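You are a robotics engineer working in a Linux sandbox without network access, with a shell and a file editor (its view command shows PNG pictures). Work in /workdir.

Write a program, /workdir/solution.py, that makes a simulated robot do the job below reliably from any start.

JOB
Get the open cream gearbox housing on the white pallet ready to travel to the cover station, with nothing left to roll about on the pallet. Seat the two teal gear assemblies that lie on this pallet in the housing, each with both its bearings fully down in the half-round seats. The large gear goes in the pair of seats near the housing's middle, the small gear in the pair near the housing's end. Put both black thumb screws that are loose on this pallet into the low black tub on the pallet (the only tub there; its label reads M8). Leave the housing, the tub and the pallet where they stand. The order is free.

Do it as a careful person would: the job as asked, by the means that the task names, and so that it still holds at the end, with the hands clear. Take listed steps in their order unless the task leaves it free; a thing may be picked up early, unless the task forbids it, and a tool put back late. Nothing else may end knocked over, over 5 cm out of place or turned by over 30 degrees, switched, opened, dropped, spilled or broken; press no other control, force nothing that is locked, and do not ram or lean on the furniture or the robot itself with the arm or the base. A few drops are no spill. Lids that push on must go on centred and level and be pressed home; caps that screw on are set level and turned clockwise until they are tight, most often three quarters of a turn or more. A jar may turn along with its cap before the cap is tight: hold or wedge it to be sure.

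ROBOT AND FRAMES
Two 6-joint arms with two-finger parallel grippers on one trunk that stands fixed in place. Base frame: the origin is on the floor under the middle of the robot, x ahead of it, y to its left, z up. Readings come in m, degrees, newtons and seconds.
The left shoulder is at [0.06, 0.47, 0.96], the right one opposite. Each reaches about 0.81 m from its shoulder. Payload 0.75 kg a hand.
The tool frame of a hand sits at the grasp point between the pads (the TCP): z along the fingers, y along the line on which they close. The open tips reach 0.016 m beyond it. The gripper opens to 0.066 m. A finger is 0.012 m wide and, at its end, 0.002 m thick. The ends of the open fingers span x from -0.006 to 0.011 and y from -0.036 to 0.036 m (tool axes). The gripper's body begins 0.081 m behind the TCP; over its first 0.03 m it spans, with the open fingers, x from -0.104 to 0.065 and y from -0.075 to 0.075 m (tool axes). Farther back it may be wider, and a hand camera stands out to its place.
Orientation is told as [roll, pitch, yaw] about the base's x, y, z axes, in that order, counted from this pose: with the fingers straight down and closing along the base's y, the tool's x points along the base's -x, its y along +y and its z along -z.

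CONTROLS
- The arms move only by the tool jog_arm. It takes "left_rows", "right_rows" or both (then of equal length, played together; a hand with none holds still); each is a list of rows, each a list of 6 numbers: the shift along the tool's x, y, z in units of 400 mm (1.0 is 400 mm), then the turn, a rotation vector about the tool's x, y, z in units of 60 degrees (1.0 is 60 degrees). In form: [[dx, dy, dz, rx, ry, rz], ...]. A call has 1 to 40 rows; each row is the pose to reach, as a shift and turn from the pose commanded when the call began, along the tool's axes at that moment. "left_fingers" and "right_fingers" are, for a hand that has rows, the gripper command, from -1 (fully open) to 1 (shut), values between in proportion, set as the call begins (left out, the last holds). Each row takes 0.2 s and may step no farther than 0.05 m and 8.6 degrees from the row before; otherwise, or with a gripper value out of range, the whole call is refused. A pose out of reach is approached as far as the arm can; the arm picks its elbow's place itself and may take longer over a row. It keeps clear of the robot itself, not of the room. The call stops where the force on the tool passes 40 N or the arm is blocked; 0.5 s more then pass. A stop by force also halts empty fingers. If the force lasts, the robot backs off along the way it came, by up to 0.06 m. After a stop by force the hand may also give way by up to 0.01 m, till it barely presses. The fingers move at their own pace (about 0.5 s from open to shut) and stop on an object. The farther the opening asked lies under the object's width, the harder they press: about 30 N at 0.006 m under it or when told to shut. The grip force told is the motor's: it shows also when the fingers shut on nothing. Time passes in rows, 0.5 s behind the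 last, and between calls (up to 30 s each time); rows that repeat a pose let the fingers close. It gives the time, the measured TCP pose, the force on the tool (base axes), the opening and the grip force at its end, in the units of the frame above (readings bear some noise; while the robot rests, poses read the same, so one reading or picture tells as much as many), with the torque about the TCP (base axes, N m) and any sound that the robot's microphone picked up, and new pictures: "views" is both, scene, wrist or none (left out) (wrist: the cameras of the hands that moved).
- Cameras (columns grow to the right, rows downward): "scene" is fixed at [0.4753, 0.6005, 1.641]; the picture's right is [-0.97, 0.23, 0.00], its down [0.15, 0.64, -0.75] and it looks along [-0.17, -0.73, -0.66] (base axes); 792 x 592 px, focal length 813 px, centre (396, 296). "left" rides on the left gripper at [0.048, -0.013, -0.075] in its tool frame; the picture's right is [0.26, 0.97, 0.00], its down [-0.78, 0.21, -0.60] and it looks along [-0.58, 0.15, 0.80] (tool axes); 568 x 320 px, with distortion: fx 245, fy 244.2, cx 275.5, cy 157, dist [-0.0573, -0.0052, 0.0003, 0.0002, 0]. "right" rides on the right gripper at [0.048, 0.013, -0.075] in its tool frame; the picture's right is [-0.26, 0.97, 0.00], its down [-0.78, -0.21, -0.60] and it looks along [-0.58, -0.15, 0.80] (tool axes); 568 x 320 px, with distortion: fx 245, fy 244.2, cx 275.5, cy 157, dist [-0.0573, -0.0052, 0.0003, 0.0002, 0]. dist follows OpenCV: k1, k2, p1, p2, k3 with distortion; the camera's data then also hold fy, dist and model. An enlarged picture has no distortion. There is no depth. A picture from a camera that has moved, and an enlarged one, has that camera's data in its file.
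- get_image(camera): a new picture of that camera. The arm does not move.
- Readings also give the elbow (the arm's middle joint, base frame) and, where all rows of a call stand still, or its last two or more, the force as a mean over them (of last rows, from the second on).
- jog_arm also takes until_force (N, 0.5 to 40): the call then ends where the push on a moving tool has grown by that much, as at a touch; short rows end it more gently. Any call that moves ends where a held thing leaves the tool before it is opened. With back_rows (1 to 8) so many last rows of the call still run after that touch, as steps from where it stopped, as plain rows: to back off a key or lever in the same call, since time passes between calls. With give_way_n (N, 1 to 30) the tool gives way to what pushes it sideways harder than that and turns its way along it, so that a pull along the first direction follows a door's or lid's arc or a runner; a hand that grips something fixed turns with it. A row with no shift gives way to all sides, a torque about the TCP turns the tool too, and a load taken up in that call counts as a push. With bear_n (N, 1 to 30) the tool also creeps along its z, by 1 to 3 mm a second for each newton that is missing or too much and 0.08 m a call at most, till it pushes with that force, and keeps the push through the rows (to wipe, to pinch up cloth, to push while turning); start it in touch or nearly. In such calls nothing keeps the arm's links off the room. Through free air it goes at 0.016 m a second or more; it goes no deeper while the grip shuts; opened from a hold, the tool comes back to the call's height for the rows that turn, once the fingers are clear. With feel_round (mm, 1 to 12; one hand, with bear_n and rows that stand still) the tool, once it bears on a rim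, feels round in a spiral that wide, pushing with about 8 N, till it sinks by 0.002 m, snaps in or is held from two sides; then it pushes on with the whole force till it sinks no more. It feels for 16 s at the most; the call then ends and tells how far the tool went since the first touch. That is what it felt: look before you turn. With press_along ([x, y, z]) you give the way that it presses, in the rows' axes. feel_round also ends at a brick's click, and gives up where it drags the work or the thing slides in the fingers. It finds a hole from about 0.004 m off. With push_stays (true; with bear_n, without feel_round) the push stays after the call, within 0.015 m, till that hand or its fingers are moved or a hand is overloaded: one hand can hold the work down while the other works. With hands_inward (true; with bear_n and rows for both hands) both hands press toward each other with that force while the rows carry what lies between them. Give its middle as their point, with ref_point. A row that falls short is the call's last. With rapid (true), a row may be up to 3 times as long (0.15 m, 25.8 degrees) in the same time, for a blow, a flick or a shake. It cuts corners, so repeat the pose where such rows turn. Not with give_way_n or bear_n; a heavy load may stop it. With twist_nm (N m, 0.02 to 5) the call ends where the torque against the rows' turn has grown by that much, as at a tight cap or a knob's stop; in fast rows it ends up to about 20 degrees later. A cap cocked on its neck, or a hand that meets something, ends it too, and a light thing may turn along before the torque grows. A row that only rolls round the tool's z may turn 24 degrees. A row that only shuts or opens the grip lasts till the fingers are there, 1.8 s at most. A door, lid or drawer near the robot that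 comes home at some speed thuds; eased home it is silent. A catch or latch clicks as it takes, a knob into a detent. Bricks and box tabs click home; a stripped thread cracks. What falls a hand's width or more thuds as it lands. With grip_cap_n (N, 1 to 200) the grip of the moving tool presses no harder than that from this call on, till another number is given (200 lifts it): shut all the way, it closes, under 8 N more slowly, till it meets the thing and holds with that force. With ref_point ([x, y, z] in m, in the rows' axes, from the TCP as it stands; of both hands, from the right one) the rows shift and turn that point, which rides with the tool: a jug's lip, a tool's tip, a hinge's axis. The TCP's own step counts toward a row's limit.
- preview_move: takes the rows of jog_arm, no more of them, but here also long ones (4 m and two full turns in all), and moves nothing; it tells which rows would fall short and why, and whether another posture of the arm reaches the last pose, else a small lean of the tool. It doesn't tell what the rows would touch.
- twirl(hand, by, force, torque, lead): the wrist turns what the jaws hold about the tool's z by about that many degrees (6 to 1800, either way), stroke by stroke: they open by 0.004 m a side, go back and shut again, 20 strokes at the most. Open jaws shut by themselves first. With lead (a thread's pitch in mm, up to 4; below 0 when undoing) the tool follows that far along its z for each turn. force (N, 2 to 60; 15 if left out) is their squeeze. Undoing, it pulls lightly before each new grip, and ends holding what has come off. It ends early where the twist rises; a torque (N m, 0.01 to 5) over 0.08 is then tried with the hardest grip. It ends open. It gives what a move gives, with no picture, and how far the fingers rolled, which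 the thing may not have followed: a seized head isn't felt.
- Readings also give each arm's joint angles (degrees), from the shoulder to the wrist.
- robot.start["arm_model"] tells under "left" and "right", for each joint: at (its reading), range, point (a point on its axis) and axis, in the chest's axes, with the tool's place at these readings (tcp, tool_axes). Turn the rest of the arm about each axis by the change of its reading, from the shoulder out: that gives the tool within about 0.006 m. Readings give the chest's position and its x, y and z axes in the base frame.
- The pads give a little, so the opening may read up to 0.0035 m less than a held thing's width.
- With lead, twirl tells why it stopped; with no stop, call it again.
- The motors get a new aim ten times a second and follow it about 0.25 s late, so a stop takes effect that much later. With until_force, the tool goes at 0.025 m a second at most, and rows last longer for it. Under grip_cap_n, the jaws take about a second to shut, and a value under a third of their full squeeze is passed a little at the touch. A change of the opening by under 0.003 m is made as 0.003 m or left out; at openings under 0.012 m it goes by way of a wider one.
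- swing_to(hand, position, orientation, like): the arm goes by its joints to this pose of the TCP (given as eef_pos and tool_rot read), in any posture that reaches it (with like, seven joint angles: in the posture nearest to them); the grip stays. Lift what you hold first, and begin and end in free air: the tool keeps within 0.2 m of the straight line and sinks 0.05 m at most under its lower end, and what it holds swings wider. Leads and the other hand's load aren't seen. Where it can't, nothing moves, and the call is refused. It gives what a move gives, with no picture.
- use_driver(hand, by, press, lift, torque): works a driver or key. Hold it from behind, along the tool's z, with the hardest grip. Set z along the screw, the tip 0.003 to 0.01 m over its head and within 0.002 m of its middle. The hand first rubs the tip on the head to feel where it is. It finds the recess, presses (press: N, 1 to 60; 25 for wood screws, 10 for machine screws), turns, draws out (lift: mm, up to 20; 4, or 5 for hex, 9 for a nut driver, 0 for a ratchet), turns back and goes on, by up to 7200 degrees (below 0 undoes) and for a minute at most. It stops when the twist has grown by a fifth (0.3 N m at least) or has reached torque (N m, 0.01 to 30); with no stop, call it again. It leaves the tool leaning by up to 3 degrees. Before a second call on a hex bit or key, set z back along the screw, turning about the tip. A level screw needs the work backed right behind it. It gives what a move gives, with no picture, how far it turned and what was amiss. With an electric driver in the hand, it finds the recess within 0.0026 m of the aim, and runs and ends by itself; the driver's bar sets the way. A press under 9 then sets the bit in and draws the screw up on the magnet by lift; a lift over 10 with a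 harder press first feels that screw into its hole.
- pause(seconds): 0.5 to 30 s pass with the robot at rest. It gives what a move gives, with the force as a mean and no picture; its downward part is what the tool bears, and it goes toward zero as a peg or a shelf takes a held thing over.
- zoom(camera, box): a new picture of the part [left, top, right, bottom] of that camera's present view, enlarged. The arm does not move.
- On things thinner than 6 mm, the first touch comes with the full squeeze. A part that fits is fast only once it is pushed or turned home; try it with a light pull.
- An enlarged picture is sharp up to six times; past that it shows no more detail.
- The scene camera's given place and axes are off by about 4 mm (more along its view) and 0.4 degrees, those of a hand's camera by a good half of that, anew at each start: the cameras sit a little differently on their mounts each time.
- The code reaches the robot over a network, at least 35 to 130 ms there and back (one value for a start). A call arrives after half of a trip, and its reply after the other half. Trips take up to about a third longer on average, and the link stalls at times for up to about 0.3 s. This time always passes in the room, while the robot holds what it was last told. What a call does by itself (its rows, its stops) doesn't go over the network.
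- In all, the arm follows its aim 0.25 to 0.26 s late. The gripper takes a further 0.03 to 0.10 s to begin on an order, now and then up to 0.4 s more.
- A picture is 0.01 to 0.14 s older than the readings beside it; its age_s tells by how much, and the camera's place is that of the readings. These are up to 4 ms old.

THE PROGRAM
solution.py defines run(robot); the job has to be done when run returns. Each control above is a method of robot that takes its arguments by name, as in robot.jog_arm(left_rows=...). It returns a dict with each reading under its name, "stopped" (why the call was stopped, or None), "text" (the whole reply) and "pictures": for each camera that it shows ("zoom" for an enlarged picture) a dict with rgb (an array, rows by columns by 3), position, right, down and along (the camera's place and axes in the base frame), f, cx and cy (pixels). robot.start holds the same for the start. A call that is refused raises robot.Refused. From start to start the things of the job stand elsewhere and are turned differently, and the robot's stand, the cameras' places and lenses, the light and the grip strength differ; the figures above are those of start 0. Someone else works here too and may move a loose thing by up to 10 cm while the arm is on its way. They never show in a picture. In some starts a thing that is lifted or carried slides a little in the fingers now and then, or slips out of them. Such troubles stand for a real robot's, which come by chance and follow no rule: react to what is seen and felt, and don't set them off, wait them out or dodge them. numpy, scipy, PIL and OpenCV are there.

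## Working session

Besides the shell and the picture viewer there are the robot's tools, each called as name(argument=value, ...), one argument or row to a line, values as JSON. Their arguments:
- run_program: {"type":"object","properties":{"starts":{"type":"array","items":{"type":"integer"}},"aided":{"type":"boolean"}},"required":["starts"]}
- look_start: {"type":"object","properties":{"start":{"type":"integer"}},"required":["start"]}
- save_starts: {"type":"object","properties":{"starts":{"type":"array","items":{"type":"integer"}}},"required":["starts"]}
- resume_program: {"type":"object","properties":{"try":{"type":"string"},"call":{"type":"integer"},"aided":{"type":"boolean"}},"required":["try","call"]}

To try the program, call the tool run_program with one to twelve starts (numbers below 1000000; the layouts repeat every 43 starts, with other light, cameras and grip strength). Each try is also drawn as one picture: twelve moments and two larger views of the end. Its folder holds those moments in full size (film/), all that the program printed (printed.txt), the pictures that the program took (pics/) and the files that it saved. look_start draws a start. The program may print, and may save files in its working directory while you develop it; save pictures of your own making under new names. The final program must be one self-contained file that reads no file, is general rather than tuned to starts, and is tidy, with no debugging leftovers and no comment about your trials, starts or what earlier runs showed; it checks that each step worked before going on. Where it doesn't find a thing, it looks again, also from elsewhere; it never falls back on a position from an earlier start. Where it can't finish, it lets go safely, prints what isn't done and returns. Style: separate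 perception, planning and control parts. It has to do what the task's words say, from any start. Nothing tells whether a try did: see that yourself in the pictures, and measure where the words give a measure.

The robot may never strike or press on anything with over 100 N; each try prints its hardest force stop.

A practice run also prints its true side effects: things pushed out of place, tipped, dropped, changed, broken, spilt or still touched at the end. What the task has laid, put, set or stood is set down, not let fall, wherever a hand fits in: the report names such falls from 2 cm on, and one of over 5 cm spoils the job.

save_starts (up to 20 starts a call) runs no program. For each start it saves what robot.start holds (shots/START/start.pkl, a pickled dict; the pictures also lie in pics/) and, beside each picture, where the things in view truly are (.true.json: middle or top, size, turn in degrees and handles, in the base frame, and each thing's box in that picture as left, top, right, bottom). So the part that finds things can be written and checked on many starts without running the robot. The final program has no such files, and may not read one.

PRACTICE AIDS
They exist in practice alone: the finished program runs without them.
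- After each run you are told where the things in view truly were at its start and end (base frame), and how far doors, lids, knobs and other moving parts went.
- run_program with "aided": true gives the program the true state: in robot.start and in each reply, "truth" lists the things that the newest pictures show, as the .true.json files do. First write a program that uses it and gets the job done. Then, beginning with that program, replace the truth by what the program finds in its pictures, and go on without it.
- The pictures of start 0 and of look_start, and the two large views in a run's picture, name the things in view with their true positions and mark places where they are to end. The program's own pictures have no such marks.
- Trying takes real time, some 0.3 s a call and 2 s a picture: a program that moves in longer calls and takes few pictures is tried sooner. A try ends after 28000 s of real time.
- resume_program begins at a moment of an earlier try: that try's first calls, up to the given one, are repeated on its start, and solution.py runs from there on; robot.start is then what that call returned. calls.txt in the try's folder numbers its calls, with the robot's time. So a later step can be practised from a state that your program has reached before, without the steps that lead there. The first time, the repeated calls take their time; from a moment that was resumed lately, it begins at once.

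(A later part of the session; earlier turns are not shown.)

```bash
cd /workdir && cat src/d_planning.py
```

```text
# ======================================================================================
# Planning
# ======================================================================================

DOWN = np.diag([-1.0, 1.0, -1.0])  # the tool's axes with the fingers straight down
CAMERA = np.array([48, 0, -75]) * MM  # about where a hand's camera sits in the tool frame
EASY_REACH = 28 * MM  # with this much reach to spare the arm moves freely
RELAY_COST = {SCREW: 12.0, SMALL_GEAR: 6.0, LARGE_GEAR: 6.0}  # what it counts against a plan to hand a thing on by setting it down
REVERSAL_COST = 15.0  # to seat a gear the other way round
SETBACK_COST = 4.0  # and to try again what has failed before


def penalty(spare, scale):
    """A cost that is 1 where what is to spare equals the scale, and endless where nothing is."""
    return np.where(spare > 0, (scale / np.maximum(spare, 1e-9)) ** 2, np.inf)


class Arm:
    """An arm with its elbow up and a ball wrist. Poses are true ones, unless named reported."""

    def __init__(self, name, model, chest):
        point = np.array(model["point"])
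        self.name, self.offset = name, HandOffset(self.jacobian)
        self.shoulder = chest + point[1]
        self.upper, self.fore = norm(point[3] - point[1]), norm(point[5] - point[3])
        self.hand = norm(np.array(model["tcp"]) - point[5])
        self.pitch_limit, self.roll_limit = model["range"][5][1] * DEG, model["range"][6][1] * DEG
        self.setbacks = collections.Counter()  # how often this arm has failed with each shape

    def to_wrist(self, reported):
        return reported[..., :3, 3] - self.hand * reported[..., :3, 2] - self.shoulder

    def links(self, reported):
        """The upper arm and the forearm as vectors, and the axes of the elbow and of the wrist's pitch."""
        line = self.to_wrist(reported)
        length, line = np.minimum(norm(line), self.upper + self.fore - 2 * MM), unit(line)
        hinge = unit(np.cross(Z, line))
        along = (self.upper ** 2 + length ** 2 - self.fore ** 2) / (2 * length)
        upper = times(along, line) + times(np.sqrt(np.maximum(self.upper ** 2 - along ** 2, 0)), np.cross(line, hinge))
        fore = times(length, line) - upper
        return upper, fore, hinge, unit(np.cross(fore, reported[..., :3, 2]))

    def jacobian(self, reported):
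        upper, fore, hinge, pitch_axis = self.links(reported)
        hand = self.hand * reported[..., :3, 2]
        axes = np.stack(np.broadcast_arrays(Z, hinge, hinge, unit(fore), pitch_axis, unit(hand)), axis=-1)
        levers = np.stack([upper + fore + hand] * 2 + [fore + hand] + [hand] * 3, axis=-1)
        return np.concatenate([np.cross(axes, levers, axis=-2), axes], axis=-2)

    def turns(self, start, end):
        """The turns of the joints between two reported poses that lie close together."""
        change = difference(start, end)
        return np.linalg.solve(self.jacobian(changed(start, change / 2)), change)

    def after(self, start, turns):
        """The reported pose after small turns of the joints."""
        return changed(start, self.jacobian(changed(start, self.jacobian(start) @ turns / 2)) @ turns)

    def spare(self, tool):
        """How much farther the arm could stretch."""
        return self.upper + self.fore - norm(self.to_wrist(self.offset.reported(tool)))

    @staticmethod
    def easy_reach(mass):
        """The reach to spare with which the arm lifts this mass freely."""
        return 26 * MM + 0.055 * mass

    def strain(self, tool):
        """A cost that grows without bound as the arm nears its reach or a joint its end."""
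        reported = self.offset.reported(tool)
        _, fore, hinge, pitch_axis = self.links(reported)
        twist, pitch, roll = np.arccos(np.clip([dot(hinge, pitch_axis), dot(unit(fore), reported[..., :3, 2]),
                                                dot(pitch_axis, reported[..., :3, 1])], -1, 1))
        spare_angle = np.minimum.reduce([self.pitch_limit - pitch, pitch - 10 * DEG, self.roll_limit - roll, 120 * DEG - twist])
        return penalty(self.upper + self.fore - norm(self.to_wrist(reported)) - 4 * MM, 20 * MM) + penalty(spare_angle - 2 * DEG, 8 * DEG)

    def within_reach(self, tool, spare=9 * MM):
        """The pose, drawn level towards the shoulder if it is too far out."""
        line = self.to_wrist(self.offset.reported(tool))
        level = line * (1, 1, 0)
        limit = np.sqrt(np.maximum((self.upper + self.fore - spare) ** 2 - line[..., 2] ** 2, 0.01))
        return shifted(tool, -times(np.maximum(norm(level) - limit, 0), unit(level)))

    def heading(self, position):
        return np.arctan2(position[..., 1] - self.shoulder[1], position[..., 0] - self.shoulder[0])

    def posed(self, position, lean=(0, 0, 0), twist=0.0):
        """The tool pointing down, twisted away from the arm's own plane, then leant by a rotation vector."""
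        return pose_of(position, rotation(lean) @ rotation(times(self.heading(position) + twist, Z)) @ DOWN)

    def attitude(self, tool):
        """The position, the lean and the twist of a pose, as posed takes them."""
        lean = turn_onto(-Z, tool[:3, 2])
        twist = yaw_of(rotation(-self.heading(tool[:3, 3]) * Z) @ rotation(-lean) @ tool[:3, :3] @ DOWN)
        return np.concatenate([tool[:3, 3], lean, [twist]])

    def glide(self, start, end, step):
        """Poses along a straight line, turning the way that keeps the last joint off its ends."""
        first, last = self.attitude(start), self.attitude(end)
        length = max(norm((last - first)[:3]), 0.25 * norm((last - first)[3:]))
        path = np.linspace(first, last, 2 + int(length / step))[1:]
        spare = np.clip(min(self.spare(start), self.spare(end)), 7 * MM, EASY_REACH) - MM
        return list(self.within_reach(self.posed(path[:, :3], path[:, 3:6], path[:, 6]), spare)[:-1]) + [end]

    def straightened(self, reported, angle):
        """The reported pose, turned as before, with the elbow straightened by this angle."""
        _, fore, hinge, _ = self.links(reported)
        return shifted(reported, rotation(-angle * hinge) @ fore - fore)

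    def tack(self, start, path, tight):
        """Reported poses along a path. Where the reach to spare is tight, friction reads as a great force
        if the shoulder rises while the elbow bends; so there the two take turns, which leads above the path."""
        poses, owed = [start], 0.0
        for previous, pose in zip([start] + path, path):
            shoulder, elbow = self.turns(previous, pose)[1:3]
            against = shoulder < -0.03 * abs(elbow) - 0.015 * DEG and self.upper + self.fore - norm(self.to_wrist(poses[-1])) < tight
            owed += max(elbow - 0.2 * shoulder, 0) * against
            poses.append(self.straightened(pose, owed))
            if owed > 8 * DEG or (owed > 0.5 * DEG and (pose is path[-1] or not against)):
                poses += [self.straightened(pose, left) for left in np.linspace(owed, 0, 2 + int(owed / (2.5 * DEG)))[1:]]
                owed = 0.0
        return poses[1:]

    def raised(self, tool, rise):
        """The pose higher up, and drawn in as it rises if it is near full stretch."""
        if rise <= 0:
            return tool
        return self.within_reach(shifted(tool, rise * Z), np.clip(self.spare(tool) + 0.3 * (rise - 30 * MM), 9 * MM, EASY_REACH))


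def clearance(points, bodies, floor=PALLET_TOP):
    """The least room between the points and the bodies or the floor, as far as it matters."""
    room = min(40 * MM, points[:, 2].min() - floor)
    for body in bodies:
        near = points[norm(points - body.position) < body.shape.radius + room]
        if len(near) and room > 0:
            room = min(room, body.distance(near).min())
    return room


def backed(tool, distance):
    return shifted(tool, -distance * tool[:3, 2])


def sights(arm, lens, bulk, tools, targets, things):
    """For each pose of the hand, which target points its camera sees; none where the pose is cramped."""
    seen = np.zeros((len(tools), len(targets)), bool)
    for index in np.flatnonzero(arm.strain(tools) < 3):
        tool = tools[index]
        if clearance(apply(tool, bulk.points), things) > 22 * MM:
            seen[index] = in_sight(lens.at(tool @ lens.pose), targets, bulk.screens(tool) + things)
    return seen


def plan_viewpoints(arm, lens, bulk, near, bodies, things):
    """Poses above the given one and turned like it, those first from which the camera sees most of the bodies."""
    shifts = np.stack(grid(np.arange(-100, 101, 50), np.arange(-100, 101, 50), (70, 120)), axis=1) * MM
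    tools = arm.within_reach(shifted(near, shifts), EASY_REACH + 6 * MM)
    eye = apply(near, CAMERA) + 0.1 * Z
    targets = [apply(body.pose, body.shape.edges(apply(inverse(body.pose), eye)).point[::2]) for body in bodies]
    seen = sights(arm, lens, bulk, tools, np.vstack(targets), things)
    counts = [part.sum(axis=1) for part in np.split(seen, np.cumsum([len(points) for points in targets])[:-1], axis=1)]
    worth = np.prod(counts, axis=0) ** (1 / len(bodies)) / (1 + (norm(tools[:, :3, 3] - near[:3, 3]) / 0.17) ** 2)
    return [tools[index] for index in np.argsort(-worth) if worth[index] > 0]


def plan_vantage(arm, lens, middle, spots, weights, things):
    """A pose high over the pallet from which the camera sees spots of the greatest weight, and that weight."""
    x, y, lean, twist = grid(np.arange(-210, 71, 70) * MM, np.arange(-180, 181, 90) * MM, (0, -25 * DEG), np.array([-50, 0, 50]) * DEG)
    tools = arm.within_reach(arm.posed(middle + np.stack([x, y, np.full_like(x, 0.17)], axis=1), times(lean, Y), twist), 1.5 * EASY_REACH)
    nearness = np.minimum(1, 0.3 / norm(spots - apply(tools, CAMERA)[:, None]))
    worth = (sights(arm, lens, Bulk(FULL_GAP), tools, spots, things) * nearness) @ weights
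    return tools[np.argmax(worth)], worth.max()


def plan_route(arm, start, goal, points, obstacles, lowest=0.0, margin=25 * MM):
    """Corners of the lowest path up, across and down on which the points, given in the tool frame, stay clear."""
    ends = [(end[:3, 3], clearance(apply(end, points), obstacles)) for end in (start, goal)]
    best, most = None, -np.inf
    for height in max(lowest, min(start[2, 3], goal[2, 3])) + np.arange(0, 0.22, 15 * MM):
        corners = [arm.raised(end, height - end[2, 3]) for end in (start, goal)] + [goal]
        spare = np.inf
        for pose in itertools.chain(*(arm.glide(a, b, 12 * MM) for a, b in zip([start] + corners, corners))):
            wanted = min([margin] + [room + 0.15 * norm(pose[:3, 3] - position) - 2 * MM for position, room in ends])
            spare = min(spare, clearance(apply(pose, points), obstacles) - wanted)
            if spare <= most:
                break
        else:
            best, most = corners, spare
            if spare >= 0:
                break
    return best


class Grip:
    """A tool pose for taking or leaving a body, with the body's pose in the shut hand."""

    def __init__(self, tool, hold, opening, cost):
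        self.tool, self.hold, self.opening, self.cost = tool, hold, opening, cost


def best_grip(arm, tools, holds, openings, costs, obstacles, headroom=0.0, load=None, wanted_room=7 * MM):
    """The cheapest of these grips, counting the arm's strain, the camera's slant and the room left."""
    def rooms(tool, opening):
        yield clearance(apply(tool, finger_points(opening)), obstacles, PALLET_TOP - 5 * MM)  # the tips may skim the pallet
        yield clearance(apply(tool, HAND_SURFACE), obstacles)
        for back in (20 * MM, 45 * MM):
            yield clearance(apply(backed(tool, back), Bulk(opening).points), obstacles) + back / 10
        if load is not None:
            yield clearance(apply(tool, load), obstacles) + 5 * MM

    strain = arm.strain(tools)
    if headroom:
        strain = np.maximum(strain, 0.5 * arm.strain(shifted(tools, headroom * Z)))
    costs = costs + strain + 2 * (1 + rotate(tools[:, :3, :3], unit(TIPS - CAMERA))[:, 2])
    holds, openings = np.broadcast_to(holds, tools.shape), np.broadcast_to(openings, costs.shape)
    best, least = None, 60.0
    for index in np.argsort(costs):
        if costs[index] >= least:
            break
        for room in itertools.accumulate(rooms(tools[index], openings[index]), min):
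            cost = costs[index] + penalty(room, wanted_room)
            if cost >= least:
                break
        else:
            best, least = Grip(tools[index], holds[index], openings[index], cost), cost
    return best


def turning_cost(tools, present):
    """A cost for turning the hand away from the way it points now."""
    if present is None:
        return 0.0
    return 10 * (3 - np.einsum("nij,ij->n", tools[:, :3, :3], present[:3, :3]))


@functools.cache
def gear_grips(shape):
    """Grips on the two faces of the wheel of a gear that lies level: tool poses in its frame, holds, openings, swivels, costs.

    The hand leans about the shaft. A swivelled hand reaches farther; the gear then turns on the spot as the fingers shut.
    """
    side, lean, follow, radius, swivel = grid((1, -1), np.arange(-66, 67, 3) * DEG, (0.3, 0.65, 1.0), shape.grip_radii, np.arange(-32, 33, 4) * DEG)
    axes = axes_from(rotation(times(lean, X)) @ -Z, times(side, X))
    lever = times(radius, rotation(times(follow * lean, X)) @ Z)
    square = pose_of(lever - axes @ TIPS, axes)
    tools = turned(square, times(swivel, Z), lever)
    openings = np.array([46, 52, 58, 66]) * MM
    ends = [(way, np.linspace(*finger_corners(FINGER_SECTIONS[:2], way), 6).reshape(-1, 3)) for way in (-1, 1)]
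    rooms = np.array([np.min([shape.discs.distance(apply(tools, point + way * opening / 2 * Y)) for way, points in ends for point in points], axis=0)
                      for opening in openings])
    holds = inverse(square)
    hidden = np.maximum(TIPS[0] - holds[:, 0, 3] - 17 * MM, 0)  # this far behind the fingers, the camera loses the bearings
    costs = (penalty(rooms.max(axis=0), 6 * MM) + (swivel / (14 * DEG)) ** 2 + ((radius - radius.min()) / (10 * MM)) ** 2
             + 0.5 * (norm(lever[:, :2]) / (15 * MM)) ** 2 + 0.3 * (1 - follow) ** 2 + (hidden / (4 * MM)) ** 2)
    return [values[costs < 30] for values in (tools, holds, openings[rooms.argmax(axis=0)], swivel, costs)]


def plan_gear_grip(arm, gear, obstacles, present=None):
    tools, holds, openings, swivels, costs = gear_grips(gear.shape)
    level = pose_of(gear.position, axes_from(gear.pose[:3, 0], Z)[:, [2, 0, 1]])
    for swivel in set(swivels) - {0}:
        points = apply(turned(level, swivel * Z), gear.shape.surface)
        costs = costs + np.where(swivels == swivel, penalty(min(body.distance(points).min() for body in obstacles), 4 * MM), 0)
    tools = level @ tools
    costs = costs + (np.maximum(arm.easy_reach(gear.shape.mass) - arm.spare(tools), 0) / (8 * MM)) ** 2 + turning_cost(tools, present)
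    return best_grip(arm, tools, holds @ inverse(level) @ gear.pose, openings, costs, obstacles,
                     headroom=28 * MM * (gear.position[2] > PALLET_TOP + 60 * MM))


def plan_rest(arm, shape, hold, place, obstacles, present=None):
    """A tool pose that brings a held thing to a place, rolled about its axis, and a gear if need be the other end first."""
    end, roll = grid((0, np.pi) if shape in GEARS else (0,), np.arange(0, 360, 3) * DEG)
    tools = place @ pose_of(axes=rotation(times(end, Z)) @ rotation(times(roll, X))) @ inverse(hold)
    off_middle = norm((apply(tools, TIPS) - place[:3, 3])[:, :2])
    costs = 0.8 * (off_middle / (15 * MM)) ** 2 + REVERSAL_COST * (end > 0) + turning_cost(tools, present)
    downward = tools[:, 2, 2] < -0.35
    return best_grip(arm, tools[downward], hold, width_between_fingers(shape, hold) + 12 * MM, costs[downward], obstacles, headroom=28 * MM)


def screw_grasps(screw):
    """Ways to take a screw: the point to shut on, the width there, the heading and tilt of the line between the fingers, a cost.

    A screw is taken across its knob. One that lies may also be taken askew, as it then turns on the spot, or from end to end.
    """
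    axis = screw.pose[:3, 0]
    if abs(axis[2]) > 0.8:
        return [(*screw.position, SCREW.grip_width, heading * DEG, 0, 0) for heading in range(0, 360, 10)]
    ends = np.arctan2(axis[1], axis[0]) + np.array([0, np.pi])
    across = [(*screw.position, SCREW.grip_width, end + (90 + skew) * DEG, tilt * DEG, (skew / 10) ** 2 + (tilt / 15) ** 2)
              for end, skew, tilt in itertools.product(ends, (0, -14, 14), (0, -10, 10, -20, 20, -30, 30))]
    return across + [(*apply(screw.pose, SCREW.middle), SCREW.length, end, 0, 3) for end in ends]


def plan_screw_grip(arm, screw, obstacles, present=None):
    """The fingertips go a little past the middle of the screw, or as far as the pallet lets them."""
    grasps = np.array(screw_grasps(screw))
    which, lean, slack = grid(range(len(grasps)), np.arange(-66, 67, 6) * DEG, np.array([26, 16, 10]) * MM)
    point, (width, heading, tilt, costs) = grasps[which, :3], grasps[which, 3:].T
    axes = rotation(times(heading - np.pi / 2, Z)) @ rotation(times(tilt, X)) @ rotation(times(lean, Y)) @ DOWN
    hang = np.abs(axes[:, 2, 0]) * 5 * MM + np.abs(axes[:, 2, 1]) * ((width + slack) / 2 + 2 * MM)
    depth = np.minimum(6 * MM, (point[:, 2] - PALLET_TOP - hang - MM) / -axes[:, 2, 2])
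    tools = pose_of(point + times(depth, axes[:, :, 2]) - axes @ TIPS, axes)
    costs = costs + 0.3 * lean ** 2 + penalty(slack, 14 * MM) + penalty(depth + MM, 4 * MM) + turning_cost(tools, present)
    return best_grip(arm, tools, inverse(tools) @ screw.pose, width + slack, costs, obstacles)


def width_between_fingers(shape, hold):
    """A screw may be held across or from end to end."""
    return SCREW.length if shape is SCREW and abs(hold[1, 0]) > 0.7 else shape.grip_width


def plan_drop(arm, hold, tub, obstacles, present=None):
    """A tool pose that brings a held screw as low into the tub as the hand has room for, well within the walls."""
    spots = apply(tub.pose, TUB.spots)
    way, lean, flip, spot, lift = grid(np.arange(-45, 46, 15) * DEG, np.arange(0, 67, 6) * DEG, (1, -1),
                                       range(len(spots)), np.arange(4, 32, 4.5) * MM)
    closing = rotation(times(arm.heading(tub.position) + way, Z)) @ Y
    axes = axes_from(rotation(times(-lean, closing)) @ -Z, times(flip, closing))
    screw, opening = apply(hold, SCREW.surface), width_between_fingers(SCREW, hold) + 10 * MM
    lowest = (axes[:, 2] @ screw[::3].T).min(axis=1)
    tools = pose_of(spots[spot] - (axes @ hold[:3, 3]) * (1, 1, 0) + times(lift - lowest, Z), axes)
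    knob = apply(tools, hold[:3, 3])[:, 2] - spots[spot, 2]
    ends = np.vstack([apply(hold, SCREW.ends), TIPS + np.outer((-1, 1), opening / 2 * Y)])
    inset = np.min([TUB.inset(apply(inverse(tub.pose), apply(tools, end))) for end in ends], axis=0)
    costs = (lift / (12 * MM)) ** 2 + (knob / (50 * MM)) ** 2 + 0.2 * lean ** 2 + penalty(inset - 3 * MM, 7 * MM) + turning_cost(tools, present)
    return best_grip(arm, tools, hold, opening, costs, obstacles, headroom=15 * MM, load=screw, wanted_room=11 * MM)


def plan_grip(arm, body, obstacles, present=None):
    return (plan_screw_grip if body.shape is SCREW else plan_gear_grip)(arm, body, obstacles, present)


def plan_grips(arm, body, obstacles):
    """The best grip, if there is one, and for a gear the best with the hand the other way round, too."""
    grips = [plan_grip(arm, body, obstacles)]
    if grips[0] and body.shape in GEARS:
        grips.append(plan_grip(arm, body, obstacles, turned(grips[0].tool, np.pi * grips[0].tool[:3, 2])))
    return [grip for grip in grips if grip]


class Berth:
    """A pose for a thing to rest in, given in the frame of the body that the hand sights it by."""

    def __init__(self, anchor, local):
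        self.anchor, self.local = anchor, local

    @property
    def pose(self):
        return self.anchor.pose @ self.local

    def plan(self, arm, shape, hold, obstacles, present=None):
        return plan_rest(arm, shape, hold, self.pose, obstacles, present)

    def misses(self, body):
        """Where two points on a thing's axis, a gear's bearings, are from where they would be in the berth."""
        ends = np.outer((-1, 1), body.shape.span * X)
        points = apply(inverse(self.pose) @ body.pose, ends)
        return (points - ends * np.sign(points[1, 0] - points[0, 0])) @ self.pose[:3, :3].T

    def holds(self, body, aside=5 * MM, above=4 * MM):
        misses = self.misses(body)
        return bool(np.all(norm(misses[:, :2]) < aside) and np.all(np.abs(misses[:, 2]) < above))


class Floor:
    """The floor of the tub, as a place for screws."""

    def __init__(self, tub):
        self.anchor = tub

    def plan(self, arm, shape, hold, obstacles, present=None):
        return plan_drop(arm, hold, self.anchor, obstacles, present)

    def is_close_below(self, screw):
        points = apply(inverse(self.anchor.pose) @ screw.pose, SCREW.surface)
        return TUB.inset(points.mean(axis=0)) > 5 * MM and points[:, 2].min() < TUB.floor + 38 * MM


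def seat_of(housing, shape, pair=None):
    """The berth for a gear in its own pair of seats, or in another's. The shafts' long ends point opposite ways."""
    return Berth(housing, flat_pose(HOUSING.seat((pair or shape).name), np.pi * (shape is LARGE_GEAR)))


def berth_at(pose, anchor):
    return Berth(anchor, inverse(anchor.pose) @ pose)


def screw_stopovers(pallet, anchor, things):
    """Berths for a screw, standing or lying on the pallet, clear of the things."""
    spots = apply(pallet.pose, PALLET.spots(30 * MM, 25 * MM))
    room = np.min([body.distance(spots + rise * Z) for body in things for rise in (10 * MM, 45 * MM, 70 * MM)], axis=0)
    rests = [(rest, 24 * MM) for rest in SCREW.rests] + [(rest, 34 * MM) for rest in SCREW.odd_rests[:-1:3]]
    return [berth_at(shifted(rest, spot * (1, 1, 0)), anchor) for rest, wanted in rests for spot in spots[room > wanted]]


class Transfer:
    """One arm taking a body to a place, by the grip among these that serves best for both ends of the way."""

    def __init__(self, arm, body, grips, place, obstacles):
        self.arm, self.body, self.place, self.grip, self.cost = arm, body, place, None, np.inf
        for grip in grips:
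            rest = place.plan(arm, body.shape, grip.hold, obstacles)
            if rest and grip.cost + rest.cost < self.cost:
                self.grip, self.cost = grip, grip.cost + rest.cost
        self.cost += SETBACK_COST * arm.setbacks[body.shape] ** 2


def plan_transfer(arms, body, place, stopovers, obstacles):
    """The next transfer on the body's cheapest way to the place, if need be by a stopover for the other arm."""
    grips = {arm: plan_grips(arm, body, obstacles) for arm in arms}
    transfers = [Transfer(arm, body, grips[arm], place, obstacles) for arm in arms]
    limit = min(transfer.cost for transfer in transfers) - RELAY_COST[body.shape] * 4 / 3
    for first, second in itertools.permutations(arms) if limit > 3 else ():
        legs = [Transfer(first, body, grips[first], stopover, obstacles) for stopover in stopovers]
        relays = [(leg, plan_grips(second, Body(body.shape, leg.place.pose), obstacles)) for leg in legs if leg.cost < limit]
        for leg, onward in sorted((relay for relay in relays if relay[1]), key=lambda relay: relay[0].cost + relay[1][0].cost)[:3]:
            leg.cost += RELAY_COST[body.shape] + Transfer(second, body, onward, place, obstacles).cost
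            transfers.append(leg)
    return min(transfers, key=lambda transfer: transfer.cost)


def plan_seating(arms, housing, gears, things):
    """The next transfer for each loose gear; its cost counts what seating the other one after it will take."""
    transfers = []
    for gear in gears:
        seat, others = seat_of(housing, gear.shape), [body for body in things if body is not gear]
        stopovers = [seat_of(housing, SMALL_GEAR, LARGE_GEAR)] if gear.shape is SMALL_GEAR else []
        stopovers = [stopover for stopover in stopovers if not any(stopover.holds(body, 30 * MM, 40 * MM) for body in things if body.shape in GEARS)]
        transfers.append(plan_transfer(arms, gear, seat, stopovers, others))
        for later in gears:
            if later is not gear:
                obstacles = [body for body in others if body is not later] + [Body(gear.shape, seat.pose)]
                transfers[-1].cost += min(plan_transfer(arms, later, seat_of(housing, later.shape), [], obstacles).cost, 200)
    return transfers
```

```bash
cd /workdir && cat src/e_control.py
```

```text
# ======================================================================================
# Control
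# ======================================================================================

class Setback(Exception):
    """A step did not work out. The job takes stock and goes on from there."""


class Friction:
    """How far beyond its goal each joint must be aimed, turning back or forth; refined while moving."""
    USUAL = np.array([[-0.15, -0.7, -0.6, -0.2, -0.4, -0.2], [0.15, 0.8, 0.4, 0.2, 0.15, 0.2]]) * DEG
    STRETCHED = np.array([[0, -7.0, 0, 0, 0, 0], [0, -1.5, 0, 0, 0, 0]]) * DEG  # more for each metre of the upper arm's span
    LOADED = np.array([[0, -3.3, -1.1, 0, -0.5, 0], [0, -1.7, -0.7, 0, -0.5, 0]]) * DEG  # and for each kilogram in the hand
    LEEWAY = np.array([0.7, 1.6, 1.6, 1.2, 1.2, 1.2]) * DEG
    EASING = np.array([0, 3, 0.3, 0, 0, 0]) * DEG  # how fast a heavy joint at rest is eased off the brink of slipping

    def __init__(self, arm):
        self.arm, self.learnt, self.mass = arm, np.zeros((2, 6)), 0.0
        self.lead, self.run, self.eased = np.zeros((3, 6))  # run: how far each joint has last been asked to turn one way

    def usual(self, pose):
        upper, _, hinge, _ = self.arm.links(pose)
        return self.USUAL + self.STRETCHED * dot(np.cross(upper, -Z), hinge) + self.LOADED * self.mass

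    def relax(self, pose):
        """The lead at which the joints push on nothing, where a stop leaves them."""
        back, forth = self.usual(pose) + self.learnt - self.LOADED * self.mass
        self.lead, self.run = 0.3 * back + 0.7 * forth, np.zeros(6)
        return self.lead

    def advance(self, pose, turns):
        """The lead to give the joints after they are asked to turn by this much more.

        While only one of shoulder and elbow turns, the other leans the same way, so that their friction reads as little force.
        """
        back, forth = self.usual(pose) + self.learnt
        other = turns[[0, 2, 1, 3, 4, 5]]
        resting = (self.EASING > 0) & (np.abs(turns) < 0.015 * DEG + 0.03 * np.abs(other))
        leaning = np.where(resting, np.clip(other / (0.1 * DEG), -0.4, 0.4), np.sign(turns))
        missing = (back + forth) / 2 + leaning * (forth - back) / 2 - self.lead
        most = np.where(resting, self.EASING, np.where(missing * turns > 0, 10, 0.3) * np.abs(turns))
        change = np.clip(missing, -most, most)
        self.lead, self.eased = self.lead + change, (self.eased + change) * resting
        self.run = np.where(resting, self.run, self.run * (self.run * turns > 0) + turns)
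        return self.lead

    def learn(self, pose, lag):
        """Take note of how far the joints came to rest behind their aim; returns what is believable of it."""
        usual, way, asked = self.usual(pose), np.sign(self.run), np.abs(self.run)
        moved = asked - (lag - self.lead) * way
        dragged, stuck = (moved > 0.25 * DEG) & (asked > 0.4 * DEG), (moved < 0.35 * asked) & (asked > 0.08 * DEG)
        lag = np.clip(lag, usual[0] - self.LEEWAY, usual[1] + self.LEEWAY)
        same_way = np.array([way < 0, way > 0])
        surprise = np.sum((lag - self.eased - usual - self.learnt) * same_way, axis=0)
        self.learnt += surprise * np.where(same_way, 0.7, 0.3) * dragged + surprise * same_way * (stuck & (surprise * way > 0))
        self.lead, self.run = lag + 0.1 * DEG * way * stuck, np.zeros(6)
        return lag


class Hand:
    """Moves one arm by its readings, and keeps what its fingers hold."""
    PICTURE_BOX = [50, 0, 510, 259]
    ROWS = 24
    LIGHT_JOINTS = np.array([1, 0, 0, 1, 1, 1])  # the less weight a joint bears, the better it follows small moves
    ALL_BUT_SHOULDER = np.array([1, 0, 1, 1, 1, 1])

    def __init__(self, robot, name):
        self.robot, self.name = robot, name
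        self.arm = Arm(name, robot.start["arm_model"][name], np.array(robot.start["chest position"]))
        self.friction = Friction(self.arm)
        self._read(robot.start)
        upright = pose_of(self.reported[:3, 3], DOWN)
        self.aim = upright if norm(difference(upright, self.reported)) < 1.5 * DEG else self.reported
        self.mount = inverse(self.reported) @ camera_pose(robot.start["pictures"][name])
        self.mount_shifts = []
        self.load = None  # the held body, its pose being in the tool frame
        self.lens = None  # the camera, its pose being in the tool frame
        self.last_view = self.view()

    def _read(self, reply):
        axes = Rotation.from_euler("xyz", reply[self.name + "_tool_rot"], degrees=True).as_matrix() @ DOWN
        self.reported = pose_of(reply[self.name + "_eef_pos"], axes)
        self.gap, self.joints = reply[self.name + "_finger_gap"], list(reply[self.name + "_joint angles"])

    @property
    def tool(self):
        return self.arm.offset.true(self.reported)

    @property
    def held(self):
        return Body(self.load.shape, self.tool @ self.load.pose)

    @property
    def bulk(self):
        return Bulk(self.gap, self.load)

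    @property
    def screens(self):
        return self.bulk.screens(self.tool)

    def view(self):
        """A picture from the hand's camera, placed where the fingertips show that camera to sit."""
        view = View.of(self.robot.zoom(camera=self.name, box=self.PICTURE_BOX)["pictures"]["zoom"])
        self.reported = view.pose @ inverse(self.mount)
        if self.load is None and len(self.mount_shifts) < 7:
            fit = fit_near(view, Body(Fingertips(self.gap), self.reported), [], spread_of(3, 0.25), 14)
            if fit.share > 0.75:
                self.mount_shifts.append(apply(inverse(fit.pose), view.eye) - self.mount[:3, 3])
        self.lens = view.at(shifted(self.mount, np.median(self.mount_shifts or [np.zeros(3)], axis=0)))
        self.last_view = view.mount(self.arm.offset, self.reported, self.lens.pose)
        return view

    def _move(self, control, **order):
        try:
            reply = control(**order)
        except self.robot.Refused as refusal:
            raise Setback(f"a move was refused ({refusal})") from refusal
        self._read(reply)
        return reply

    def _jog(self, aims, opening):
        """Pass the arm's aim through these poses; False if the arm was stopped."""
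        steps = np.reshape([difference(self.aim, aim) for aim in aims], (-1, 2, 3))
        order = {self.name + "_rows": (steps @ self.aim[:3, :3] / [[0.4], [60 * DEG]]).reshape(-1, 6).tolist()}
        if opening is not None:
            order[self.name + "_fingers"] = float(np.clip(1 - 2 * opening / FULL_GAP, -1, 1))
        reply = self._move(self.robot.jog_arm, **order)
        self.aim = aims[-1]
        if reply["stopped"]:
            self.aim = self.arm.after(self.reported, self.friction.relax(self.reported))
        if self.load and self.gap < 2 * MM:
            name, self.load = self.load.shape.name, None
            raise Setback(f"the {name} has slipped out of the fingers")
        return not reply["stopped"]

    def confirm_aim(self):
        """Name the arm's aim outright, in free air: rows only ever shift it, and a stop leaves it uncertain."""
        angles = Rotation.from_matrix(self.aim[:3, :3] @ DOWN).as_euler("xyz", degrees=True)
        self._move(self.robot.swing_to, hand=self.name, position=self.aim[:3, 3].tolist(), orientation=angles.tolist(), like=self.joints)
        self.friction.lead = self.arm.turns(self.reported, self.aim)

    def set_fingers(self, opening):
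        self._jog([self.aim], opening)
        self.friction.lead = self.arm.turns(self.reported, self.aim)

    def _aims_to(self, start, end):
        """Aims a row apart. Lifting a gear, the shoulder is led slowly, or it sticks."""
        step = difference(start, end)
        lift = -self.arm.turns(start, end)[1] * (self.friction.mass > 0)
        count = 1 + int(max(norm(step[:3]) / 0.045, norm(step[3:]) / (7.5 * DEG), lift / DEG))
        return [changed(start, step * (index + 1) / count) for index in range(count)]

    def _follow(self, poses, opening):
        """Pass through poses that lie close together; False if the arm was stopped."""
        previous, aims = self.reported, [self.aim]
        self.friction.mass = self.load.shape.mass if self.load else 0.0
        for pose in self.arm.tack(previous, [self.arm.offset.reported(pose) for pose in poses], self.arm.easy_reach(self.friction.mass)):
            before, lead = self.friction.lead, self.friction.advance(pose, self.arm.turns(previous, pose))
            if np.abs(lead - before).max() > 0.8 * DEG:
                aims += self._aims_to(aims[-1], self.arm.after(previous, lead))
            aims += self._aims_to(aims[-1], self.arm.after(pose, lead))
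            previous = pose
        aims += aims[-1:] * (len(aims) > 4)
        if not all(self._jog(aims[first:first + self.ROWS], opening) for first in range(1, len(aims), self.ROWS)):
            return False
        lag = self.arm.turns(self.reported, self.aim)
        believable = self.friction.learn(self.reported, lag)
        if np.any(believable != lag):
            self.aim = self.arm.after(self.reported, believable)
        return True

    def go(self, corners, step=8 * MM, opening=None):
        """Move along straight lines. Near full stretch friction reads as force, so a stop there is passed over."""
        path = [pose for start, end in zip([self.tool] + corners, corners) for pose in self.arm.glide(start, end, step)]
        for _ in range(12):
            if self._follow(path, opening):
                return
            if self.arm.spare(self.tool) > 45 * MM:
                break
            ahead = min(1 + np.argmin([remoteness(self.tool, pose) for pose in path]), len(path) - 1)
            path = self.arm.glide(self.tool, path[ahead], step) + path[ahead + 1:]
        raise Setback(f"the {self.name} hand was stopped on its way")

    @property
    def focus(self):
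        """The point that matters in the tool frame: the middle of the load, or else between the fingertips."""
        return self.load.position if self.load else TIPS

    def miss(self, goal):
        return apply(goal, self.focus) - apply(self.tool, self.focus)

    def _nearest_move(self, joints, change, tolerance):
        """The turns of these joints that come nearest to a shift and turn of the focus, and their miss in tolerances."""
        tolerance = np.append(np.array(tolerance) * MM, [1.2 * DEG] * 3)
        effect = carry_over(self.tool[:3, :3] @ self.focus) @ self.arm.jacobian(self.reported) * joints / tolerance[:, None]
        turns = np.linalg.lstsq(effect, change / tolerance, rcond=1e-6)[0]
        return turns, np.abs(change / tolerance - effect @ turns).max()

    def _easiest(self, goal, tolerance):
        """The pose within the tolerance of the goal that spares the heavy joints most; None if the hand is there."""
        error = np.append(self.miss(goal), difference(self.tool, goal)[3:])
        for joints, allowed in ((0, 1), (self.LIGHT_JOINTS, 0.7), (self.ALL_BUT_SHOULDER, 0.7)):
            turns, miss = self._nearest_move(joints, error, tolerance)
            if miss < allowed:
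                return self.arm.offset.true(self.arm.after(self.reported, turns)) if turns.any() else None
        return goal

    def settle(self, goal, tolerance, tries=4):
        """Correct until the focus is within the tolerance, in mm for each base axis, of its goal."""
        for _ in range(tries):
            pose = self._easiest(goal, tolerance)
            if pose is None:
                return
            self.go([pose])

    def wriggle(self, goal, tolerance, sway):
        """Go slowly to the goal, swaying along the line between the fingers, so that a load that lands on an edge slides off it."""
        goal = self._easiest(goal, tolerance)
        if goal is not None:
            turns, _ = self._nearest_move(self.LIGHT_JOINTS, np.append(sway * self.tool[:3, 1], np.zeros(3)), (1, 1, 1))
            move = self.arm.jacobian(self.reported) @ turns
            path = zip(self.arm.glide(self.tool, goal, MM), itertools.cycle((0.6, 1, 0, -0.6, -1, 0)))
            self._follow([changed(pose, phase * move) for pose, phase in path] + [goal], None)

    def rise(self, height):
        self.settle(self.arm.raised(self.tool, height), (5, 5, 4), 3)

    def sink(self):
        """Go straight down until the load rests on something."""
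        while clearance(apply(self.tool, self.bulk.points), []) > MM:
            level = self.tool[2, 3]
            self.settle(shifted(self.tool, -8 * MM * Z), (5, 5, 4), 2)
            if self.tool[2, 3] > level - 2 * MM:
                return
```

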